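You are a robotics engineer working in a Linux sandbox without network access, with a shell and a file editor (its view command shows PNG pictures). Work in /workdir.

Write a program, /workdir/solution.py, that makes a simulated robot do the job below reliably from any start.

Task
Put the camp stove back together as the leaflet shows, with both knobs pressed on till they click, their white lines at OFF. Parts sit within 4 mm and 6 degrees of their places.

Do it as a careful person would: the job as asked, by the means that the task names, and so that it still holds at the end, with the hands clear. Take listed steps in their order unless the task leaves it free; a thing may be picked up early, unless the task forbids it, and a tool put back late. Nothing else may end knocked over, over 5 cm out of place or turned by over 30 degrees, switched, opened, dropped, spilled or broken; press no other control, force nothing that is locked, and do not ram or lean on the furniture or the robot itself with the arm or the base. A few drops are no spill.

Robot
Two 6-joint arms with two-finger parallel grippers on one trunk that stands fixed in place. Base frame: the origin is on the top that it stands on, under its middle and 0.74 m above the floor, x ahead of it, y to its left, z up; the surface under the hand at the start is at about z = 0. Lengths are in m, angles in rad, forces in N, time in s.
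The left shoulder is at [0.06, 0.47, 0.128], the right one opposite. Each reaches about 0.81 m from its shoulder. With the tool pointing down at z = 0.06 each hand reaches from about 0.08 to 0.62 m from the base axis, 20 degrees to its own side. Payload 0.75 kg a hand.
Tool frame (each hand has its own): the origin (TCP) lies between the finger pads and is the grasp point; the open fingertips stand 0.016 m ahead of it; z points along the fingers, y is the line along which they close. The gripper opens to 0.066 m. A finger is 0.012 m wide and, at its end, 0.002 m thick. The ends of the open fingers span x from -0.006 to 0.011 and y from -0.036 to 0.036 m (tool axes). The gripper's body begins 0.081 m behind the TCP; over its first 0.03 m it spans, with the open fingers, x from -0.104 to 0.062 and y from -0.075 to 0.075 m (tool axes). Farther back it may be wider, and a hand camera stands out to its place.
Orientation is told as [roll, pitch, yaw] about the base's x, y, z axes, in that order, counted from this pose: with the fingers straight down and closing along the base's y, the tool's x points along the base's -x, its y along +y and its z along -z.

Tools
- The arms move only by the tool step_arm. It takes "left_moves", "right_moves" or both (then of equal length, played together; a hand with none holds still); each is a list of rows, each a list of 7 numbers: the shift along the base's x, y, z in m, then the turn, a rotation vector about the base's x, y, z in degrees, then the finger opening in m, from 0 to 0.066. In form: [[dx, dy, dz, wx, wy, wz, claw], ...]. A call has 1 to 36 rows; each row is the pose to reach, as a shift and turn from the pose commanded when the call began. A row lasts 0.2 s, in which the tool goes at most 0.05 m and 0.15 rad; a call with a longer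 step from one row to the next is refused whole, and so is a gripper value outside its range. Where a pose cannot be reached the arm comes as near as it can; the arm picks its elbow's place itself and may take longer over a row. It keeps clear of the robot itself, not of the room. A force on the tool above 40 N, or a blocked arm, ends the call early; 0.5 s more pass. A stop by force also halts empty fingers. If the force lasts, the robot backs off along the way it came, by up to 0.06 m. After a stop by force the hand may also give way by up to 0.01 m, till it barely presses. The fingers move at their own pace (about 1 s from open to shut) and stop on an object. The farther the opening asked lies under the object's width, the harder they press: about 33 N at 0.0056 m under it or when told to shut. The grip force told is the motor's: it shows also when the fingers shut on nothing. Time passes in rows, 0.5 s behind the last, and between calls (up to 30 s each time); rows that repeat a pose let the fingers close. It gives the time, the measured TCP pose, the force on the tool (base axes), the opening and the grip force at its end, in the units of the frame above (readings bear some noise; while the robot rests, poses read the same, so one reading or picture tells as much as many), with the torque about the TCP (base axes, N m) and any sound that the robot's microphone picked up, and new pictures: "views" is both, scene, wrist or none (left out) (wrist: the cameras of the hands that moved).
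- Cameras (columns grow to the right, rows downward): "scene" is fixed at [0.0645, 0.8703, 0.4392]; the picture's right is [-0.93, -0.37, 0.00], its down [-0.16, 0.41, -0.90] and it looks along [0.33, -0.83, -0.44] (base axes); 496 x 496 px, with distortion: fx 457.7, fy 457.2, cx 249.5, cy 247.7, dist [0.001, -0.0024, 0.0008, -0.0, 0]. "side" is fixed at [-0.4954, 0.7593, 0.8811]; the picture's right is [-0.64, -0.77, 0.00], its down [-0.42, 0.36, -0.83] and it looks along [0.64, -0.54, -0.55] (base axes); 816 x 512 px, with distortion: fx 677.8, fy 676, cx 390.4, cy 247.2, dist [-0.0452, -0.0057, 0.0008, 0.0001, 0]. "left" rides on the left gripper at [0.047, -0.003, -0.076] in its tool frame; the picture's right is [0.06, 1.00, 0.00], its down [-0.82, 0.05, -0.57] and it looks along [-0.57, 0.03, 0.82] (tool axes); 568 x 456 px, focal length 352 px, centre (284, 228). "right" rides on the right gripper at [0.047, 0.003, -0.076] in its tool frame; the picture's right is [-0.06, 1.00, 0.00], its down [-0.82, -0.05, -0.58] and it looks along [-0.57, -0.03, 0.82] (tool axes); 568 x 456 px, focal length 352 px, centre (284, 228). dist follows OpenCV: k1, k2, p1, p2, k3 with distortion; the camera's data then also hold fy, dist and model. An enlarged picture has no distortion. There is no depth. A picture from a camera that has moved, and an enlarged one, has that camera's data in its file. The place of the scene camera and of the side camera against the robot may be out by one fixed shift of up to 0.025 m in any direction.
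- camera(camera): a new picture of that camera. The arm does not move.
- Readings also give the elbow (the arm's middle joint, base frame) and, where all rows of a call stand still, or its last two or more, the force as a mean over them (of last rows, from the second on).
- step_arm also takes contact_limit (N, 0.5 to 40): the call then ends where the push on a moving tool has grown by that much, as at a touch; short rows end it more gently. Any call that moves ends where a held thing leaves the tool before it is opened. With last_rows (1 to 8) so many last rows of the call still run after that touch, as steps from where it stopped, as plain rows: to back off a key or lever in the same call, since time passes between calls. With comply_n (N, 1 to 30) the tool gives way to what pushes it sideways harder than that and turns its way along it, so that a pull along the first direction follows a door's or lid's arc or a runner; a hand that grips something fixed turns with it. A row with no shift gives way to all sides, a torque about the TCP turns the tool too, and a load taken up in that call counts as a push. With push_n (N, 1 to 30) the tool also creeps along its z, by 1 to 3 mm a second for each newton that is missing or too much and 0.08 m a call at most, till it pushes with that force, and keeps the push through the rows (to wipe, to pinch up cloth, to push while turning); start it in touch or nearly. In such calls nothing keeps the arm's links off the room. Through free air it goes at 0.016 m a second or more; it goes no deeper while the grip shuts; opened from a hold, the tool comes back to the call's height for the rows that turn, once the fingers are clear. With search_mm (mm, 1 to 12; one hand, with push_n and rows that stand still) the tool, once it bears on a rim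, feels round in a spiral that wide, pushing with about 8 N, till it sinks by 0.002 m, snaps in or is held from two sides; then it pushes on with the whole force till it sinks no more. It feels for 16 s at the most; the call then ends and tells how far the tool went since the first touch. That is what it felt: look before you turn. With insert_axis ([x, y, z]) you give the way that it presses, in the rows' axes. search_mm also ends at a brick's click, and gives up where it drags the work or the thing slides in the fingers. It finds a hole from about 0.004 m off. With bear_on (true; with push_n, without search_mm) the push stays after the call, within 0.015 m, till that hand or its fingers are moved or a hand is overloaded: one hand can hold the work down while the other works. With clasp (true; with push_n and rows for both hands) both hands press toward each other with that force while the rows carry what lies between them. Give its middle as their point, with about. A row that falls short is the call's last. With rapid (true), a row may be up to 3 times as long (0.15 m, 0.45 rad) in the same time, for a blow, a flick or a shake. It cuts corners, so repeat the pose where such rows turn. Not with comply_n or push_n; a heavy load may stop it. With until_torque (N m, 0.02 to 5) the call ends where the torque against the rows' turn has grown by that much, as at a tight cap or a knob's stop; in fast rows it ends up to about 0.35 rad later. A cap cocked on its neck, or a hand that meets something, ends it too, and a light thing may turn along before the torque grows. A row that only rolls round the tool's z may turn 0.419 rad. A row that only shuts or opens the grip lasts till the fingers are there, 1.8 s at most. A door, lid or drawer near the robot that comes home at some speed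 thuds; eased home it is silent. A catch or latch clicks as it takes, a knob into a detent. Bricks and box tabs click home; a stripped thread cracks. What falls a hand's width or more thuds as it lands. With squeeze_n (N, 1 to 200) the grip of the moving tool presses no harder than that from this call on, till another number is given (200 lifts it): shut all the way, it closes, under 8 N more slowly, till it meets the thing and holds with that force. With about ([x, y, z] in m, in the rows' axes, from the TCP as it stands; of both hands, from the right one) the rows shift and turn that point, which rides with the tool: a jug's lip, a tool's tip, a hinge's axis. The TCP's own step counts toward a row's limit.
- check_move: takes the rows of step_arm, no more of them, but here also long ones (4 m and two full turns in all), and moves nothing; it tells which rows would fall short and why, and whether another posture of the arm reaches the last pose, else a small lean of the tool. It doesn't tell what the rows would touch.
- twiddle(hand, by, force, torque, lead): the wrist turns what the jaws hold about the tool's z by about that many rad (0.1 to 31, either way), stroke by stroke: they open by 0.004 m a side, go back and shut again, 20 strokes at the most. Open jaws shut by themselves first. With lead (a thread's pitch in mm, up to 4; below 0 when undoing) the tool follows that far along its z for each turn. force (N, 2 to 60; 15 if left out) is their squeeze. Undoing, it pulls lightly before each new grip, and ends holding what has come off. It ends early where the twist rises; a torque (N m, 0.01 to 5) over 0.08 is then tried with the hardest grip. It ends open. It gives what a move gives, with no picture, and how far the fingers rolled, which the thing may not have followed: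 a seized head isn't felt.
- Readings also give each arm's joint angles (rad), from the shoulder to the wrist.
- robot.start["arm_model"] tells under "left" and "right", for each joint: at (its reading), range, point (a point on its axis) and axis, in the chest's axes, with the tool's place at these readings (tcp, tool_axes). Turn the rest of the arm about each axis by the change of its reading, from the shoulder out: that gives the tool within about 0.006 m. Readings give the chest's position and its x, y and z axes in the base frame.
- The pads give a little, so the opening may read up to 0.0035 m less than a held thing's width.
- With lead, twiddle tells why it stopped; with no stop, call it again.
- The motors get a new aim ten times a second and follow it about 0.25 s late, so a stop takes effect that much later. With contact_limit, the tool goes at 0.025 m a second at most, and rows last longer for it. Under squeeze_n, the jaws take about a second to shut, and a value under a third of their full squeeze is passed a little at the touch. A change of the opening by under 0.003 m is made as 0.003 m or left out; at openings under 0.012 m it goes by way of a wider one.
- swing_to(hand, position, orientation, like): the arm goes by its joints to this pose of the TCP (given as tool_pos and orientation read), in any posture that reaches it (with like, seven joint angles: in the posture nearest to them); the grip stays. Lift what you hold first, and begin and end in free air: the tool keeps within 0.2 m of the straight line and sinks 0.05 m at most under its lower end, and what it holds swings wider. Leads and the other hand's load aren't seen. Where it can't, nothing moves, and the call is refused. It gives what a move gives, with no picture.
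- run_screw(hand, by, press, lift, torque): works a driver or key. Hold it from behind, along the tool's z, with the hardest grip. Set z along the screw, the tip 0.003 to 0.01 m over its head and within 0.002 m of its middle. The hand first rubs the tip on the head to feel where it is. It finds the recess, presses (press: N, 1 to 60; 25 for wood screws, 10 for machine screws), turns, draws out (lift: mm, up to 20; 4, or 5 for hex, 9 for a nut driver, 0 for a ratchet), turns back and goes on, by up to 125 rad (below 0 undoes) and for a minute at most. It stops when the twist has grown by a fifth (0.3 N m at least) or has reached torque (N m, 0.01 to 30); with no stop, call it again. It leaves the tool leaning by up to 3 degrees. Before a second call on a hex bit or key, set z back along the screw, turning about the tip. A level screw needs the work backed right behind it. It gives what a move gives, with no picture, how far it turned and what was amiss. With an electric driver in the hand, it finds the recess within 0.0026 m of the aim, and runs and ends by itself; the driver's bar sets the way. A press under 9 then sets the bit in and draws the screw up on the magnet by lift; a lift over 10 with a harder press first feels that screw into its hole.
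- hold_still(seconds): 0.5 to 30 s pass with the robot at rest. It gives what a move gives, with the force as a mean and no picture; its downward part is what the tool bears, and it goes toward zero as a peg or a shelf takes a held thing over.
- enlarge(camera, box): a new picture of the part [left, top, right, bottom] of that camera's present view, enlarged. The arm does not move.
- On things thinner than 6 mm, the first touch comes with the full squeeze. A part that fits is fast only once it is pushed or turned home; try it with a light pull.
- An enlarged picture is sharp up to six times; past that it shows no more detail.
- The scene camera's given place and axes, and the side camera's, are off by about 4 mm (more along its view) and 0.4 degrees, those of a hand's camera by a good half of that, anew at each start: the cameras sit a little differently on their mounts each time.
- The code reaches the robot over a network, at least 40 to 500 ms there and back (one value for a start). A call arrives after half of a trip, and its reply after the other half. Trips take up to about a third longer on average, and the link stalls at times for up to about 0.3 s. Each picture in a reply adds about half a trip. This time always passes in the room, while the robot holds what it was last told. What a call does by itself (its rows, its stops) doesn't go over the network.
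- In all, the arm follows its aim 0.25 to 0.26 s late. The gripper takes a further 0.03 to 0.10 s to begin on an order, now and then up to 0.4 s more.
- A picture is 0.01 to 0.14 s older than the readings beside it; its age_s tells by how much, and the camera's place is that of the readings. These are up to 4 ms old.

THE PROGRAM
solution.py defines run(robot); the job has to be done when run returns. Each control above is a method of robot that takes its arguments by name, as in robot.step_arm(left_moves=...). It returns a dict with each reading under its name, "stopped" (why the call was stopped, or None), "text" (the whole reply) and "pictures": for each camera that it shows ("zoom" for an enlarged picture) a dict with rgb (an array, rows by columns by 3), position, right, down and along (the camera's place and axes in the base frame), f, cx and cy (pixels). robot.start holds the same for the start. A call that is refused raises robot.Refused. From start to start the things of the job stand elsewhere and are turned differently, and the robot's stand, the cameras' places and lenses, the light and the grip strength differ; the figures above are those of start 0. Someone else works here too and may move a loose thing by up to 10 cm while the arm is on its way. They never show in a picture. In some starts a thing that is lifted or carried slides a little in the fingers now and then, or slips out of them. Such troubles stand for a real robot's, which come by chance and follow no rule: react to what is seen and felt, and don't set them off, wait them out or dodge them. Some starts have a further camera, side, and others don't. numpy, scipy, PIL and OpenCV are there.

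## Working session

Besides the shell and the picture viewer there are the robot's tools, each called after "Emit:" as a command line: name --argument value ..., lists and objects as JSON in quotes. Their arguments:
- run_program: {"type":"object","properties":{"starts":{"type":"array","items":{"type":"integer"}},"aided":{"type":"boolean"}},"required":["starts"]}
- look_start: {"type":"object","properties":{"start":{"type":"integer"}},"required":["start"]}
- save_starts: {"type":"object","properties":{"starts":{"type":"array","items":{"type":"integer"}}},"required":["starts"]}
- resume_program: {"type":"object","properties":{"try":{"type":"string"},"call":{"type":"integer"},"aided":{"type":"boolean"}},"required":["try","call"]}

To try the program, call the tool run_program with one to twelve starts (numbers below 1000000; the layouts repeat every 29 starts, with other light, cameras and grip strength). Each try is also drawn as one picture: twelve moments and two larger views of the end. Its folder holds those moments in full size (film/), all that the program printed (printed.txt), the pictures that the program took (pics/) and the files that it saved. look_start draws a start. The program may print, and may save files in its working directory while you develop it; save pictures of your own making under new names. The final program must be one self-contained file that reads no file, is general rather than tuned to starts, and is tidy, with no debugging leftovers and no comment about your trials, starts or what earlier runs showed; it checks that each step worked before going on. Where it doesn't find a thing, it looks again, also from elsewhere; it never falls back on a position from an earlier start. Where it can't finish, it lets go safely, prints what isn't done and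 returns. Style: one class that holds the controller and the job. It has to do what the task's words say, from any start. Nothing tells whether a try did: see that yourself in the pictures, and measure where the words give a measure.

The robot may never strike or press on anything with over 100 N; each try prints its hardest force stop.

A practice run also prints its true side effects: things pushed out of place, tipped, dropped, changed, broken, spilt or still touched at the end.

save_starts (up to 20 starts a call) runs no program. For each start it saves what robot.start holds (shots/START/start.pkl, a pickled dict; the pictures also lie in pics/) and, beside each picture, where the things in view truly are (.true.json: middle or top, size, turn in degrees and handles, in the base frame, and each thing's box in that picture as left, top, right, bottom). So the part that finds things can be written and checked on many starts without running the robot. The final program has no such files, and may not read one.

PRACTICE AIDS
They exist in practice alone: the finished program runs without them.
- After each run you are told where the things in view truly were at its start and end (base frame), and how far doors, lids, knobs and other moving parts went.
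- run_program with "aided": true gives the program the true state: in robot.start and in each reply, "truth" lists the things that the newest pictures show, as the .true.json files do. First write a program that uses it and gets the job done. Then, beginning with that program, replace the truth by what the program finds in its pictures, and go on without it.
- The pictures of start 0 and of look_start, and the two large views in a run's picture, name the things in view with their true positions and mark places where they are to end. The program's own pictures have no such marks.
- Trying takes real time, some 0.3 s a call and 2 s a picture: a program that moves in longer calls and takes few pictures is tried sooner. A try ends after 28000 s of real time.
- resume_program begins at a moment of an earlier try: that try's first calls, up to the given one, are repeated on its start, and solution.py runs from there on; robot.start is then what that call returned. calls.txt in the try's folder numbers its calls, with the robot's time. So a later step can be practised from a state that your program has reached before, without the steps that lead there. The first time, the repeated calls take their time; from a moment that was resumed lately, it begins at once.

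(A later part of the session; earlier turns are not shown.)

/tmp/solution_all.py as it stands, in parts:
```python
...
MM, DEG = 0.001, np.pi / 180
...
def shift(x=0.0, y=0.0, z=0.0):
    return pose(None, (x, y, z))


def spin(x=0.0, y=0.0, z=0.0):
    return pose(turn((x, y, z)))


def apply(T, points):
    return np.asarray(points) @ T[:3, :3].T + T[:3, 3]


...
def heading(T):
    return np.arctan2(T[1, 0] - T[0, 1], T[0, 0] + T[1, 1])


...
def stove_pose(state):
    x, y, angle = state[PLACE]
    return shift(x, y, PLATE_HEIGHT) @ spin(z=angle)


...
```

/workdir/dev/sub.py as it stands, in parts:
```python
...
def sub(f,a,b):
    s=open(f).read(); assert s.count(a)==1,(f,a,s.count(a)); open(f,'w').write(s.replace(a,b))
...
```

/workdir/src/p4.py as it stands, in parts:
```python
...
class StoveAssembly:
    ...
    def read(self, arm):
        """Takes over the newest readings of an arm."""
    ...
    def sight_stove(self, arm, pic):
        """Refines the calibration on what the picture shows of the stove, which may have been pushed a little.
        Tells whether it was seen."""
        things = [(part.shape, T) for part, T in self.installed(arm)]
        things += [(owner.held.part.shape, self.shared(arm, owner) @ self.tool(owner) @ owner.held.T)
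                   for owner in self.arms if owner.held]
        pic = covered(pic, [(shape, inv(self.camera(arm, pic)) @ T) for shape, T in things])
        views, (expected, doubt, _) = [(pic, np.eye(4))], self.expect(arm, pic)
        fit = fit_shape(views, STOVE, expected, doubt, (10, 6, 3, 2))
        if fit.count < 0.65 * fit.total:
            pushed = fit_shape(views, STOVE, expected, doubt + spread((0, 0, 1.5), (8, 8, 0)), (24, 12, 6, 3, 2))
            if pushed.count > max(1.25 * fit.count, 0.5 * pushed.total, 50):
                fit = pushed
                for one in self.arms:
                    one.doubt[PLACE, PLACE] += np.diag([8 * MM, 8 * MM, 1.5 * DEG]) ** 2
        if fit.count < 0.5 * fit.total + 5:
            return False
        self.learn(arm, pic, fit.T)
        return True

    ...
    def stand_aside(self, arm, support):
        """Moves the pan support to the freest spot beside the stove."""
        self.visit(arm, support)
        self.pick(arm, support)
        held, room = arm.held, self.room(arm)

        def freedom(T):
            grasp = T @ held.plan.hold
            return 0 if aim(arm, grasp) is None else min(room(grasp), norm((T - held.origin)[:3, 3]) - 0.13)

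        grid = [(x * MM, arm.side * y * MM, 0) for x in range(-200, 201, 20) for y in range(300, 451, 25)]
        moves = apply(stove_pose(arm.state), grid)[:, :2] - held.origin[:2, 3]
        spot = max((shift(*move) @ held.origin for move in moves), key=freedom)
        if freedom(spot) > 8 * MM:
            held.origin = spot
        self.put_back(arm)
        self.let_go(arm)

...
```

```bash
cd /workdir && python - <<'E'
exec(open('/workdir/dev/sub.py').read())
sub(p4,'if fit.count < 0.65 * fit.total:','if fit.count < 0.45 * fit.total:')
sub(p4,'if pushed.count > max(1.25 * fit.count, 0.5 * pushed.total, 50):','if pushed.count > max(2 * fit.count, 0.6 * pushed.total, 80):')
sub(p4,'''        moves = apply(stove_pose(arm.state), grid)[:, :2] - held.origin[:2, 3]
        spot = max((shift(*move) @ held.origin for move in moves), key=freedom)
''','''        places = apply(stove_pose(arm.state), grid)
        spot = max((shift(x, y, 4 * MM) @ spin(z=heading(held.origin)) for x, y, _ in places), key=freedom)
''')
E
sed -n '/def covers/,/def recover/p;/def install/,/def run/p' src/p4.py
```

```text
    def installed(self, seen_by):
        """The parts that are already on the stove, each with its pose by the calibration of that arm."""
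        return [(part, self.seat(arm, part, seen_by)) for arm in self.arms for part in arm.placed.values()]

    # ------------------------------------------------------------ moving

    def commands(self, arm, path):
        """The poses to command, from the present one on, to lead the joints along a path, and the lead at its end.

        Each joint is commanded ahead by the play that its friction gives it."""
        def command(q):
            T = chain(arm, q)[0]
            return shift(z=DROOP * norm(T[:2, 3] - arm.points[0, :2])) @ T

        lead, last, poses = arm.lead, arm.q, [command(arm.q + arm.lead)]
        for q in path:
            lead, last, before = np.clip(lead + q - last, -PLAY, PLAY), q, poses[-1]
            move = gap(before, command(q + lead))
            count = int(max(norm(move[:3]) / 0.147, norm(move[3:]) / 0.049)) + 1
            poses += [nudge(before, k / count * move) for k in range(1, count + 1)]
        return poses, lead

    def drive(self, paths, views='none', **options):
        """Leads arms along paths of joint readings, given as (arm, path)."""
        plans = [self.commands(arm, path) for arm, path in paths]
        count = max(len(poses) for poses, _ in plans)
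        for first in range(0, count - 1, 36):
            moves = {}
            for (arm, _), (poses, _) in zip(paths, plans):
                start, *rest = (poses + poses[-1:] * count)[first:min(first + 37, count)]
                moves[f'{arm.name}_moves'] = [
                    np.r_[(T - start)[:3, 3], turn_vector((T @ inv(start))[:3, :3]) / DEG, arm.opening].tolist()
                    for T in rest]
            try:
                self.reply = self.robot.step_arm(**moves, views=views, **options)
            except self.robot.Refused as refusal:
                raise Setback(f'a move was refused: {refusal}') from refusal
            trouble = self.reply['stopped'] or next((key for key in self.reply if 'out of reach' in key), None)
            for (arm, path), (_, lead) in zip(paths, plans):
                self.read(arm)
                left_over = np.clip(path[-1] + lead - arm.q, -PLAY, PLAY)
                arm.lead = np.zeros(6) if trouble else np.where(abs(lead) >= PLAY, lead, left_over)
                if arm.held and (arm.width < 1 * MM or 'left the tool' in (trouble or '')):
                    arm.last_seen, arm.held = self.tool(arm) @ arm.held.T, None
                    raise Setback('it slipped out of the fingers')
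            if trouble and 'search_mm' not in options:
                raise Setback(trouble)

    def joints(self, arm, T, q=None):
        q = aim(arm, T, q)
        if q is None:
            raise Setback('a pose is out of reach')
        return q

    def straight(self, arm, goal):
        """The joint path on which the tool goes straight to goal."""
        start, path = self.tool(arm), [arm.q]
        move = gap(start, goal)
        count = int(max(norm(move[:3]) / 0.11, norm(move[3:]) / 0.015)) + 1
        for share in np.arange(1, count + 1) / count:
            path.append(self.joints(arm, nudge(start, share * move), path[-1]))
        return path[1:]

    def sweep(self, arm, q, end):
        """The path on which the joints go evenly from q to end, the tool sinking no lower than on a straight line."""
        poses = [true_tool(arm, q + share * (end - q)) for share in np.linspace(0, 1, 7)]
        moves = np.array([gap(a, b) for a, b in zip(poses, poses[1:])])
        count = int(6 * max(norm(moves[:, :3], axis=1).max() / 0.135, norm(moves[:, 3:], axis=1).max() / 0.044)) + 1
        path = []
        for share in np.r_[np.arange(0.5, count), count] / count:
            angles = q + share * (end - q)
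            T = true_tool(arm, angles)
            sag = (1 - share) * poses[0][2, 3] + share * poses[-1][2, 3] - T[2, 3]
            raised = aim(arm, shift(z=sag) @ T, angles) if sag > MM else None
            path.append(angles if raised is None else raised)
        return path

    def within_reach(self, arm, T):
        """The pose T, drawn toward the arm's foot or away from it as far as the arm needs."""
        outward, outline = np.r_[unit(T[:2, 3] - arm.points[0, :2]), 0], cloud(hand(OPEN))
        for _ in range(60):
            if stretch(arm, T) > arm.length - 22 * MM:
                T = shift(*-3 * MM * outward) @ T
            elif self.own_room(arm, T, outline) < 10 * MM:
                T = shift(*3 * MM * outward) @ T
            else:
                break
        return T

    def raised(self, arm, q, height, inward=0):
        """The joints with the tool drawn inward and brought up to a height, or as near to it as they can."""
        T = true_tool(arm, q)
        T = shift(*-inward * unit(T[:2, 3] - arm.points[0, :2])) @ T
        for rise in [*np.arange(height - T[2, 3], MM, -0.02), 0]:
            higher = aim(arm, self.within_reach(arm, shift(z=rise) @ T), q)
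            if higher is not None:
                return higher
        return q

    def route(self, arm, goal):
        """A joint path to goal, over whatever stands in the way."""
        end = self.joints(arm, goal)
        if not arm.sightings:
            return self.sweep(arm, arm.q, end)
        room = self.room(arm)
        ends = [true_tool(arm, q) for q in (arm.q, end)]
        at_ends = [room(T) - 2 * MM for T in ends]

        def spare(T):
            """The room left at T beyond what is needed, which is less only close to a tight end."""
            return room(T) - min(22 * MM, *(least + 0.3 * norm((T - E)[:3, 3]) for least, E in zip(at_ends, ends)))

        low, high = sorted(T[2, 3] for T in ends)
        ways = [(height, inward) for height in [low, *(high + np.arange(0, 0.15, 0.025))] for inward in (0, 0.06, 0.12)]
        routes = []
        for height, inward in sorted(ways, key=lambda way: way[0] + 0.7 * way[1]):
            up, down = (q if T[2, 3] >= height else self.raised(arm, q, height) for q, T in zip((arm.q, end), ends))
            middle = [self.raised(arm, (up + down) / 2, height, inward)] if inward else []
            stops = [arm.q, up, *middle, down, end]
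            legs = [self.sweep(arm, a, b) for a, b in zip(stops, stops[1:]) if abs(a - b).max() > 0.002]
            path = [q for leg in legs for q in leg] or [end]
            routes.append((min(spare(true_tool(arm, q)) for q in path), path))
            if routes[-1][0] >= 0:
                break
        return max(routes, key=lambda route: route[0])[1]

    def travel(self, *goals):
        """Brings arms, given as (arm, tool pose), to their goals."""
        self.drive([(arm, self.route(arm, goal)) for arm, goal in goals])

    def glide(self, arm, goal):
        self.drive([(arm, self.straight(arm, goal))])

    def step(self, arm, point, move, rot):
        """Shifts a point that rides with the tool by a small move, and turns the tool toward the orientation rot.

        Joints that would first have to take up their play are spared where a slight lean does as well."""
        riding = lambda x: true_tool(arm, arm.q + x) @ shift(*point)
        now, before = riding(0), arm.q
        error, J = gap(now, pose(rot, now[:3, 3] + move)), slopes(now, riding, 6)
        weights = np.repeat([0.015 * (1 + (norm(error[:3]) / DEG) ** 4), 1], 3) ** 2
        change = np.linalg.solve(J, error)
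        for _ in range(2):
            slack = 1.5 * (PLAY - np.sign(change) * arm.lead)
            change = np.linalg.solve(J.T * weights @ J + np.diag(slack ** 2), J.T * weights @ error)
        self.drive([(arm, [before + change])])
        arm.lead = np.where(abs(arm.q - before) > 0.004, np.sign(arm.q - before) * PLAY, arm.lead)

    def approach(self, arm, goal, point, way):
        """Brings the tool to goal along a direction, in ever shorter steps that each take out the sideways error of a
        point that rides with it. Returns how far that point is left short, and how far aside."""
        def errors():
            error = apply(goal, point) - apply(self.tool(arm), point)
            return error @ way, error - (error @ way) * way

        ahead, aside = errors()
        allowance = max(ahead, 0) + 20 * MM
        for _ in range(16):
            if ahead < 1 * MM and (norm(aside) < 1 * MM or ahead < -2 * MM) or allowance < 0:
                break
            stride = ahead / np.ceil(ahead / np.clip(0.5 * ahead, 4.5 * MM, 25 * MM)) if ahead > 1 * MM else 0
            self.step(arm, point, aside + stride * way, goal[:3, :3])
            (ahead, aside), allowance = errors(), allowance - max(stride, norm(aside))
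            if -arm.force @ way > BLOCKED:
                break
        return ahead, norm(aside)

    def set_fingers(self, arm, opening):
        arm.opening = opening
        self.drive([(arm, [arm.q])])

    def let_go(self, arm):
        """Opens the fingers a little, draws them back from the thing and lifts the hand."""
        arm.held = None
        self.set_fingers(arm, min(OPEN, arm.width + 15 * MM))
        if self.tool(arm)[2, 3] < 0.19:
            self.glide(arm, self.within_reach(arm, self.tool(arm) @ shift(z=-0.035)))
        arm.opening = OPEN
        self.drive([(arm, self.sweep(arm, arm.q, self.raised(arm, arm.q, min(self.tool(arm)[2, 3] + 0.04, 0.24))))])

    def lookout(self, arm, bearing, reach, height, lean, twist):
        """The tool's pose for a lookout; it leans less where the wrist can't bend so far."""
        foot = shift(*arm.points[0, :2]) @ spin(z=arm.side * bearing * DEG)
        upright = foot @ shift(reach, 0, height) @ spin(z=arm.side * twist * DEG) @ DOWN
        poses = [self.within_reach(arm, upright @ spin(y=(lean - less) * DEG)) for less in (0, 4, 8, 12, 16)]
        return next((T for T in poses if aim(arm, T) is not None), poses[-1])

    def lookout_at(self, arm, point, distance, lean):
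        """A tool pose from which the camera has a point well in view."""
        bearing = np.arctan2(*(point - arm.points[0])[1::-1])
        bearing = arm.side * max(arm.side * bearing, -70 * DEG)
        return self.within_reach(arm, shift(*point) @ spin(z=bearing) @ DOWN @ spin(y=lean * DEG) @ shift(z=-distance))

    def park(self, *arms):
        self.travel(*[(arm, self.lookout(arm, *PARKED)) for arm in arms])

    # ------------------------------------------------------------ keeping clear

    def own_room(self, arm, T, outline):
        """How far the hand is from the arm's foot, and the upper arm from the walls, with the tool at T."""
        foot = distance(FOOT, apply(T, outline) - (*arm.points[0, :2], 0))
        if not arm.sightings:
            return foot
        return min(foot, distance(WALLS, apply(inv(stove_pose(arm.state)), [elbow_corner(arm, T)])) - 55 * MM)

    def room(self, arm, opening=None, without=None):
        """A function that tells how far the hand, with what it holds, is from other things at a tool pose."""
        stove, held, support = stove_pose(arm.state), arm.held, arm.loose.get(PAN_SUPPORT.name, without)
        things = [apply(item.T, item.part.points) for item in arm.loose.values() if item is not without]
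        things += [apply(T, part.points) for part, T in self.installed(arm)]
        things = np.vstack(things + [apply(stove, cloud(POSTS + JETS + SPINDLES))])
        solids = hand(arm.width if opening is None else opening)
        outline = np.vstack([cloud(solids)] + ([apply(held.T, held.part.points)] if held else []))

        def clearance(T):
            near = apply(inv(T), things[norm(things - T[:3, 3], axis=1) < 0.22])
            gaps = [distance(solids, near), distance(FIXTURES, apply(inv(stove) @ T, outline)),
                    self.own_room(arm, T, outline)]
            if held:
                gaps.append(distance(held.part.bulk, apply(inv(held.T), near)))
            if support is not without:
                gaps.append(distance(PAN_SUPPORT.bulk, apply(inv(support.T) @ T, outline)))
            return min(gaps)
        return clearance

    # ------------------------------------------------------------ seeing the stove

    def picture(self, arm, hide_fingers=True):
        shot = self.reply['pictures'][arm.name]
        hidden = np.ones(shot['rgb'].shape[:2], np.uint8)
        hidden[4:-4, 4:-4] = 0
        pic = Rec(smooth=cv2.GaussianBlur(shot['rgb'] * arm.white_balance, (0, 0), 0.7), hidden=hidden, q=arm.q,
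                  f=shot['f'], centre=np.array([shot['cx'], shot['cy']]) - 0.5)
        return covered(pic, [(fingers(arm.width), inv(arm.mount))], 5) if hide_fingers else pic

    def look(self, *arms):
        """New pictures from the hands' cameras."""
        self.drive([(arm, [arm.q]) for arm in arms], views='wrist')
        return [self.picture(arm) for arm in arms]

    def camera(self, arm, pic):
        return true_tool(arm, pic.q) @ arm.mount

    def views(self, arm, pictures):
        return [(pic, self.camera(arm, pic)) for pic in pictures]

    def locate_camera(self, arm):
        """Finds where the camera sits on the hand from the outline of the open fingers."""
        fit = fit_shape([(self.picture(arm, False), arm.mount)], fingers(arm.width)[:2], np.eye(4), spread(0.12, 5),
                        (30, 20, 12, 6, 3, 2), step=0.7 * MM)
        if fit.support > 0.5:
            arm.mount, arm.camera_located = inv(fit.T) @ arm.mount, True

    def expect(self, arm, pic):
        """The stove's pose in a picture by the arm's calibration, its covariance, and its slopes by the state."""
        seen = lambda x: inv(true_tool(arm, pic.q, arm.state + x) @ arm.mount) @ stove_pose(arm.state + x)
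        J = slopes(seen(0), seen, len(arm.state))
        return seen(0), J @ arm.doubt @ J.T + J[:, HAND] @ spread(0.06, 0.2) @ J[:, HAND].T, J

    def learn(self, arm, pic, T):
        """Updates the arm's calibration on a picture that shows the stove at about T in the camera's frame."""
        arm.doubt = arm.doubt + np.diag(STATE_DRIFT ** 2)
        expected, doubt, J = self.expect(arm, pic)
        fit = fit_shape([(pic, np.eye(4))], STOVE, T, doubt, (3, 2), expected)
        gain = arm.doubt @ J.T @ inv(doubt)
        arm.state, arm.doubt = arm.state + gain @ gap(expected, fit.T), arm.doubt - gain @ (doubt - fit.doubt) @ gain.T

    def sight_stove(self, arm, pic):
        """Refines the calibration on what the picture shows of the stove, which may have been pushed a little.
        Tells whether it was seen."""
        things = [(part.shape, T) for part, T in self.installed(arm)]
        things += [(owner.held.part.shape, self.shared(arm, owner) @ self.tool(owner) @ owner.held.T)
                   for owner in self.arms if owner.held]
        pic = covered(pic, [(shape, inv(self.camera(arm, pic)) @ T) for shape, T in things])
        views, (expected, doubt, _) = [(pic, np.eye(4))], self.expect(arm, pic)
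        fit = fit_shape(views, STOVE, expected, doubt, (10, 6, 3, 2))
< truncated lines 277-496 >
...not None for T in poses):
                best = cost, key
        return best

    def way_out(self, arm, item):
        """The level shift that brings a part out from under the loose pan support; zero if it doesn't lie there."""
        support = arm.loose.get(PAN_SUPPORT.name, item)
        place = apply(inv(support.T) @ item.T, (0, 0, item.part.height / 2))
        axis = abs(place[:2]).argmax()
        depth = 0 if support is item else max(LEG * MM + item.part.radius + 16 * MM - abs(place[axis]), 0)
        return depth * np.sign(place[axis]) * support.T[:2, axis]

    def pick_poses(self, arm, item, stance, hold):
        """The tool's poses to take a part: on it, just clear of it, looking at it, and with it lifted."""
        part, T = item.part, item.T @ stance
        lowest = apply(T, part.points)[:, 2].min()
        grasp = shift(z=max(PLATE_HEIGHT - lowest, 0) if lowest > 0.04 else 0) @ T @ hold
        depth = (part.height - hold[2, 3] if hold[2, 2] < -0.8 else part.radius) + 16 * MM
        lift = shift(*self.way_out(arm, item), max(0.04 - lowest, part.entry + 0.018))
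        return grasp, grasp @ shift(z=-depth - 10 * MM), grasp @ shift(z=-depth - 0.045), lift @ grasp

    def place_poses(self, part, T, hold):
        """The tool's poses to put a part in: seated, hovering, and drawn back empty."""
        return T @ hold, shift(z=part.hover) @ T @ hold, T @ hold @ shift(z=-0.035)

    def rests(self, arm, part, hold, lean):
        """Ways to stand a part on the free spot of the plate, each a cost and a pose counted from the part's seat.

        Where the hand can't lean far enough to bring it upright, it is left on its edge, from which it tips over."""
        spot, ways = shift(*np.subtract(REST, part.place) * (MM, arm.side * MM), -part.seat), []
        for tip in {max(abs(lean) - most * DEG, 0) for most in (30, 45, 60)}:
            T = spin(*-np.sign(lean) * tip * hold[:3, 1])
            edge = part.points[apply(T, part.points)[:, 2].argmin()]
            T = shift(*edge * (1, 1, 0) - apply(T, edge)) @ T
            if tip < 95 * DEG:
                cost = 1.5 + tip + 4 * (tip > 80 * DEG)
                ways += [(cost, spot @ spin(z=angle * DEG) @ T) for angle in range(0, 360, 15)]
        return ways

    def plan(self, arm, item):
        """Chooses how to hold a part, so that the hand has room and reach both where it lies and where it goes."""
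        part, seat = item.part, self.seat(arm, item.part)
        rooms = {opening: self.room(arm, opening, item) for opening in {style.opening for style in part.grips}}
        outlines = {opening: np.vstack([solid.corners for solid in hand(opening)]) for opening in rooms}
        lowest = apply(item.T, part.points)[:, 2].min()
        floor = PLATE_HEIGHT if lowest > 0.04 else min(lowest + 3 * MM, BOARD_HEIGHT)
        squeeze = lambda gap, wanted: 4 * max(0, 1 - gap / wanted) ** 2 + 20 * (gap < 0)

        def at_pick(poses):
            below = apply(poses[0], outlines[style.opening])[:, 2].min() - floor
            return squeeze(min(map(rooms[style.opening], poses)), 15 * MM) + squeeze(below, 5 * MM)

        def at_seat(poses):
            return squeeze(min(map(rooms[style.opening], poses)) + 5 * MM, 12 * MM)

        turns = [(0, spin(z=angle)) for angle in part.turns]
        rocked = [(0.8, S @ spin(x=s * 3.5 * DEG)) for _, S in turns for s in SIDES if part.shape is SHIELD]
        stances = turns + [(cost, S) for cost, S in rocked if tilt(item.T @ S) < 5.5 * DEG]
        best = 20, None
        for style, lean in ((style, lean) for style in part.grips for lean in style.leans):
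            hold, least = style.hold(lean), 3 * lean ** 2 if style.firm else 1.5
            if least >= best[0]:
                continue
            options = [(cost, S, self.pick_poses(arm, item, S, hold)) for cost, S in stances]
            pick = self.cheapest(arm, options, at_pick)
            if least + pick[0] < best[0]:
                targets = [(least, S) for _, S in turns] if style.firm else self.rests(arm, part, hold, lean)
                options = [(cost, S, self.place_poses(part, seat @ S, hold)) for cost, S in targets]
                place = self.cheapest(arm, options, at_seat)
                if pick[0] + place[0] < best[0]:
                    best = pick[0] + place[0], Rec(style=style, hold=hold, stance=pick[1], target=place[1])
        if not best[1]:
            self.forget(arm, item)
            raise Setback('there is no room to take it')
        return best[1]

    # ------------------------------------------------------------ the steps

    def visit(self, arm, item):
        """Brings the open hand over a part and inspects it."""
        part, arm.opening = item.part, OPEN
        if part.shape is SHIELD:
            self.travel((arm, self.lookout_at(arm, apply(item.T, (0, 0, part.height / 2)), 0.13, -25)))
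        else:
            plan = self.plan(arm, item)
            above = self.pick_poses(arm, item, plan.stance, plan.hold)[2]
            self.travel((arm, self.within_reach(arm, shift(z=max(OVER_ALL - above[2, 3], 0)) @ above)))
        self.inspect(arm, item)

    def pick(self, arm, item):
        """Takes a part that has just been visited, and lifts it."""
        part, plan = item.part, self.plan(arm, item)
        poses = lambda: self.pick_poses(arm, item, plan.stance, plan.hold)
        arm.opening = plan.style.opening
        if norm(gap(self.tool(arm), poses()[2])[:3]) > 20 * DEG:
            self.travel((arm, poses()[2]))
        self.glide(arm, poses()[1])
        self.refit(arm, item)
        (grasp, _, _, lifted), way_out = poses(), self.way_out(arm, item)
        short, aside = self.approach(arm, grasp, PAD, grasp[:3, 2])
        if short > 4 * MM or aside > 4 * MM:
            raise Setback('the fingers did not get to it')
        self.set_fingers(arm, 0)
        if not max(plan.style.width - 4.5 * MM, 1 * MM) < arm.width < plan.style.width + 2 * MM:
            self.forget(arm, item)
            raise Setback('the fingers missed it')
        squared = nudge(plan.hold, gap(grasp, self.tool(arm)) * (0, 1, 0, 1, 0, 1))
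        arm.held = Rec(part=part, T=inv(squared), plan=plan, origin=item.T @ plan.stance)
        arm.clicked &= part.shape is not KNOB
        del arm.loose[part.name]
        if way_out.any():
            self.glide(arm, shift(z=8 * MM) @ grasp)
            self.glide(arm, shift(*way_out, 8 * MM) @ grasp)
        self.glide(arm, lifted)

    def sink(self, arm, goal):
        """Lowers the held part straight down to the height that it has with the tool at goal, letting it be guided."""
        depth = (self.tool(arm) - goal)[2, 3]
        count = int(np.ceil(depth / (7 * MM)))
        for _ in range(count):
            self.step(arm, arm.held.T[:3, 3], depth / count * DOWNWARD, self.tool(arm)[:3, :3])

    def press_on(self, arm):
        """Lets the held knob feel for its spindle, and presses it down till it clicks."""
        for force in (20, 30):
            self.drive([(arm, [arm.q] * 8)], push_n=force, search_mm=5, insert_axis=DOWNWARD.tolist())
            arm.clicked = any(sound in str(self.reply.get('heard')) for sound in ('snap', 'click'))
            if arm.clicked or not 0 < self.misfit(arm)[1] < 7 * MM:
                break
        return arm.clicked

    def insert(self, arm, watchers, goal):
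        """Lowers the hovering part into its seat; goal(height) is the tool's pose with the part that high above it."""
        held, part = arm.held, arm.held.part
        lower = lambda height: self.approach(arm, goal(height), held.T[:3, 3], DOWNWARD)
        measured = self.measure_held(arm, watchers)
        lower(part.entry + 10 * MM)
        if not (self.measure_held(arm, watchers) or measured) or lower(part.entry + 3 * MM)[1] > 1.8 * MM:
            return False
        if part.shape is KNOB:
            return self.press_on(arm)
        if part.shape is SHIELD:
            self.sink(arm, goal(part.entry - 9 * MM))
            self.measure_held(arm, watchers)
            _, up, angle = self.misfit(arm)
            if up > part.entry - 4 * MM or angle > 4 * DEG:
                return False
            lower(5 * MM)
        for depth in (1 * MM, 3 * MM):
            if self.misfit(arm)[1] > 1 * MM:
                self.sink(arm, goal(-depth))
        self.measure_held(arm, watchers)
        return self.seated(arm)

    def place(self, arm):
        """Carries the held part to the stove, puts it in, lets go and looks how it sits."""
        held, part = arm.held, arm.held.part
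        seat = lambda: self.seat(arm, part) @ held.plan.target
        if not held.plan.style.firm:
            self.set_down(arm, seat())
            return self.let_go(arm)
        goal = lambda height: shift(z=height) @ seat() @ inv(held.T)
        goals = [(arm, goal(part.hover))]
        if part.shape is SHIELD:
            across = stove_pose(self.other(arm).state) @ shift(SLOT[0] * MM, -0.06 * arm.side, 0.16)
            across = across @ spin(z=arm.side * np.pi / 2) @ DOWN @ spin(y=-20 * DEG)
            goals.append((self.other(arm), self.within_reach(self.other(arm), across)))
        watchers = [watcher for watcher, _ in goals]
        self.travel(*goals)
        for _ in range(4):
            if self.insert(arm, watchers, goal):
                break
            self.glide(arm, shift(z=goal(part.hover)[2, 3] - self.tool(arm)[2, 3]) @ self.tool(arm))
        else:
            raise Setback('it would not go into its seat')
        self.let_go(arm)
        arm.last_seen = seat()
        views = self.stove_views(arm, watchers)
        fit = fit_face(views[1], part, seat()) if part.shape is SHIELD else fit_placed(views, part, seat())
        if merit(fit) > 0.35:
            arm.loose[part.name] = Rec(part=part, T=fit.T)
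        if len(watchers) > 1:
            self.park(self.other(arm))

    def set_down(self, arm, T):
        """Sets the held part down at T, with the hand turned as planned even if the part has swung."""
        held, part, arm.last_seen = arm.held, arm.held.part, T
        grasp = T @ held.plan.hold
        planned, now = apply(T, part.points), apply(grasp @ held.T, part.points)
        goal = shift(*(planned - now).mean(0)[:2], max(planned[:, 2].min() - now[:, 2].min(), -3 * MM)) @ grasp
        self.travel((arm, self.within_reach(arm, shift(z=part.entry + 0.03) @ goal)))
        self.glide(arm, shift(z=part.entry + 0.015) @ goal)
        self.approach(arm, goal, held.T[:3, 3], DOWNWARD)

    def put_back(self, arm):
        """Sets down what the hand holds where it was taken."""
        if arm.held:
            self.set_down(arm, arm.held.origin)
            arm.loose[arm.held.part.name] = Rec(part=arm.held.part, T=arm.held.origin)

    def covers(self, arm, part, stuck):
    def covers(self, arm, part, stuck):
        """Whether the loose pan support stands over a small part, or next to a part with which the arm is stuck."""
        """Whether the loose pan support stands over a small part, or next to a part with which the arm is stuck."""
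        if part is PAN_SUPPORT or PAN_SUPPORT.name in arm.placed:
        if part is PAN_SUPPORT or PAN_SUPPORT.name in arm.placed:
            return False
            return False
        support = self.locate(arm, PAN_SUPPORT)
        support = self.locate(arm, PAN_SUPPORT)
        if not stuck:
        if not stuck:
            return part.small and self.way_out(arm, self.locate(arm, part)).any()
            return part.small and self.way_out(arm, self.locate(arm, part)).any()
        place = arm.loose[part.name].T if part.name in arm.loose else arm.last_seen
        place = arm.loose[part.name].T if part.name in arm.loose else arm.last_seen
        return place is None or abs((inv(support.T) @ place)[:2, 3]).max() < 0.17
        return place is None or abs((inv(support.T) @ place)[:2, 3]).max() < 0.17


    def stand_aside(self, arm, support):
    def stand_aside(self, arm, support):
        """Moves the pan support to the freest spot beside the stove."""
        """Moves the pan support to the freest spot beside the stove."""
        self.visit(arm, support)
        self.visit(arm, support)
        self.pick(arm, support)
        self.pick(arm, support)
        held, room = arm.held, self.room(arm)
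        held, room = arm.held, self.room(arm)


        def freedom(T):
        def freedom(T):
            grasp = T @ held.plan.hold
            grasp = T @ held.plan.hold
            return 0 if aim(arm, grasp) is None else min(room(grasp), norm((T - held.origin)[:3, 3]) - 0.13)
            return 0 if aim(arm, grasp) is None else min(room(grasp), norm((T - held.origin)[:3, 3]) - 0.13)


        grid = [(x * MM, arm.side * y * MM, 0) for x in range(-200, 201, 20) for y in range(300, 451, 25)]
        grid = [(x * MM, arm.side * y * MM, 0) for x in range(-200, 201, 20) for y in range(300, 451, 25)]
        places = apply(stove_pose(arm.state), grid)
        places = apply(stove_pose(arm.state), grid)
        spot = max((shift(x, y, 4 * MM) @ spin(z=heading(held.origin)) for x, y, _ in places), key=freedom)
        spot = max((shift(x, y, 4 * MM) @ spin(z=heading(held.origin)) for x, y, _ in places), key=freedom)
        if freedom(spot) > 8 * MM:
        if freedom(spot) > 8 * MM:
            held.origin = spot
            held.origin = spot
        self.put_back(arm)
        self.put_back(arm)
        self.let_go(arm)
        self.let_go(arm)


    def recover(self, arm):
    def recover(self, arm):
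        """After a setback: sets down what the hand holds, and draws the hands clear. Each gets a second try."""
        for action, one in [(self.put_back, arm), (self.let_go, arm), (self.park, self.other(arm))]:
            for _ in range(2):
                with suppress(Setback):
                    action(one)
                    break

    def install(self, arm, part):
        """Puts one part in its place, starting over till it is seen to sit there."""
        arm.misled = []
        done = lambda item: self.seated(arm, item) and (arm.clicked or part.shape is not KNOB)
        for attempt in range(1, ATTEMPTS + 1):
            try:
                if self.covers(arm, part, stuck=attempt % 4 == 0):
                    self.stand_aside(arm, arm.loose[PAN_SUPPORT.name])
                item = self.locate(arm, part)
                if not done(item):
                    self.visit(arm, item)
                if done(item):
                    arm.placed[part.name], arm.last_seen = arm.loose.pop(part.name).part, None
                    with suppress(Setback):
                        self.park(arm)
                    return
                self.pick(arm, item)
                self.place(arm)
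            except Setback as setback:
                print(f'Setback with the {arm.name} {part.name}: {setback}')
                self.recover(arm)
        raise Setback(f'the {arm.name} {part.name} could not be put in its place')

    def run(self):
```

```bash
cd /workdir && ls && cat dev/build.sh && diff -r src src_v027 | head -250
```

```text
__pycache__
data
dev
pics
runs
shots
solution.py
src
src_v009
src_v016
src_v017
src_v020
src_v021
src_v024
src_v025
src_v026
src_v027
start0
#!/bin/bash
cd /workdir
if [ "$1" = final ]; then cat src/p?.py > solution.py; else cat src/p?.py dev/dbg.py $1 > solution.py; fi
python -m py_compile solution.py && wc -l solution.py
diff -r src/p3.py src_v027/p3.py
90,92c90
<     """Whether a fitted part is above the table, has its colour and, if it lies over, an outline on all sides."""
<     if apply(fit.T, part.points)[:, 2].min() < -20 * MM:
<         return False
---
>     """Whether a fitted part has the right colour and, if it seems to lie over, an outline on all sides."""
168d165
< PAN_SUPPORT = next(part for part in PARTS if part.shape is SUPPORT)
diff -r src/p4.py src_v027/p4.py
10c10
< ATTEMPTS = 15
---
> ATTEMPTS = 12
283c283
<         stove, held, support = stove_pose(arm.state), arm.held, arm.loose.get(PAN_SUPPORT.name, without)
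---
>         stove, held = stove_pose(arm.state), arm.held
296,297d295
<             if support is not without:
<                 gaps.append(distance(PAN_SUPPORT.bulk, apply(inv(support.T) @ T, outline)))
352c350
<         if fit.count < 0.45 * fit.total:
---
>         if fit.count < 0.65 * fit.total:
354c352
<             if pushed.count > max(2 * fit.count, 0.6 * pushed.total, 80):
---
>             if pushed.count > max(1.25 * fit.count, 0.5 * pushed.total, 50):
494c492
<             if other.part is PAN_SUPPORT and shown(views[0], other.part, other.T) > 0.3:
---
>             if other.part.shape is SUPPORT and shown(views[0], other.part, other.T) > 0.3:
495a494
>                 self.locate(arm, other.part)
575,583c574
<     def way_out(self, arm, item):
<         """The level shift that brings a part out from under the loose pan support; zero if it doesn't lie there."""
<         support = arm.loose.get(PAN_SUPPORT.name, item)
<         place = apply(inv(support.T) @ item.T, (0, 0, item.part.height / 2))
<         axis = abs(place[:2]).argmax()
<         depth = 0 if support is item else max(LEG * MM + item.part.radius + 16 * MM - abs(place[axis]), 0)
<         return depth * np.sign(place[axis]) * support.T[:2, axis]
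< 
<     def pick_poses(self, arm, item, stance, hold):
---
>     def pick_poses(self, part, T, hold):
585d575
<         part, T = item.part, item.T @ stance
589,590c579,580
<         lift = shift(*self.way_out(arm, item), max(0.04 - lowest, part.entry + 0.018))
<         return grasp, grasp @ shift(z=-depth - 10 * MM), grasp @ shift(z=-depth - 0.045), lift @ grasp
---
>         lift = max(0.04 - lowest, part.entry + 0.018)
>         return grasp, grasp @ shift(z=-depth - 10 * MM), grasp @ shift(z=-depth - 0.045), shift(z=lift) @ grasp
634c624
<             options = [(cost, S, self.pick_poses(arm, item, S, hold)) for cost, S in stances]
---
>             options = [(cost, S, self.pick_poses(part, item.T @ S, hold)) for cost, S in stances]
656c646
<             above = self.pick_poses(arm, item, plan.stance, plan.hold)[2]
---
>             above = self.pick_poses(part, item.T @ plan.stance, plan.hold)[2]
663c653
<         poses = lambda: self.pick_poses(arm, item, plan.stance, plan.hold)
---
>         poses = lambda: self.pick_poses(part, item.T @ plan.stance, plan.hold)
669c659
<         (grasp, _, _, lifted), way_out = poses(), self.way_out(arm, item)
---
>         grasp, _, _, lifted = poses()
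675d664
<             self.forget(arm, item)
681,683d669
<         if way_out.any():
<             self.glide(arm, shift(z=8 * MM) @ grasp)
<             self.glide(arm, shift(*way_out, 8 * MM) @ grasp)
771,798d756
<     def covers(self, arm, part, stuck):
<         """Whether the loose pan support stands over a small part, or next to a part with which the arm is stuck."""
<         if part is PAN_SUPPORT or PAN_SUPPORT.name in arm.placed:
<             return False
<         support = self.locate(arm, PAN_SUPPORT)
<         if not stuck:
<             return part.small and self.way_out(arm, self.locate(arm, part)).any()
<         place = arm.loose[part.name].T if part.name in arm.loose else arm.last_seen
<         return place is None or abs((inv(support.T) @ place)[:2, 3]).max() < 0.17
< 
<     def stand_aside(self, arm, support):
<         """Moves the pan support to the freest spot beside the stove."""
<         self.visit(arm, support)
<         self.pick(arm, support)
<         held, room = arm.held, self.room(arm)
< 
<         def freedom(T):
<             grasp = T @ held.plan.hold
<             return 0 if aim(arm, grasp) is None else min(room(grasp), norm((T - held.origin)[:3, 3]) - 0.13)
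< 
<         grid = [(x * MM, arm.side * y * MM, 0) for x in range(-200, 201, 20) for y in range(300, 451, 25)]
<         places = apply(stove_pose(arm.state), grid)
<         spot = max((shift(x, y, 4 * MM) @ spin(z=heading(held.origin)) for x, y, _ in places), key=freedom)
<         if freedom(spot) > 8 * MM:
<             held.origin = spot
<         self.put_back(arm)
<         self.let_go(arm)
< 
811c769
<         for attempt in range(1, ATTEMPTS + 1):
---
>         for _ in range(ATTEMPTS):
813,814d770
<                 if self.covers(arm, part, stuck=attempt % 4 == 0):
<                     self.stand_aside(arm, arm.loose[PAN_SUPPORT.name])
```

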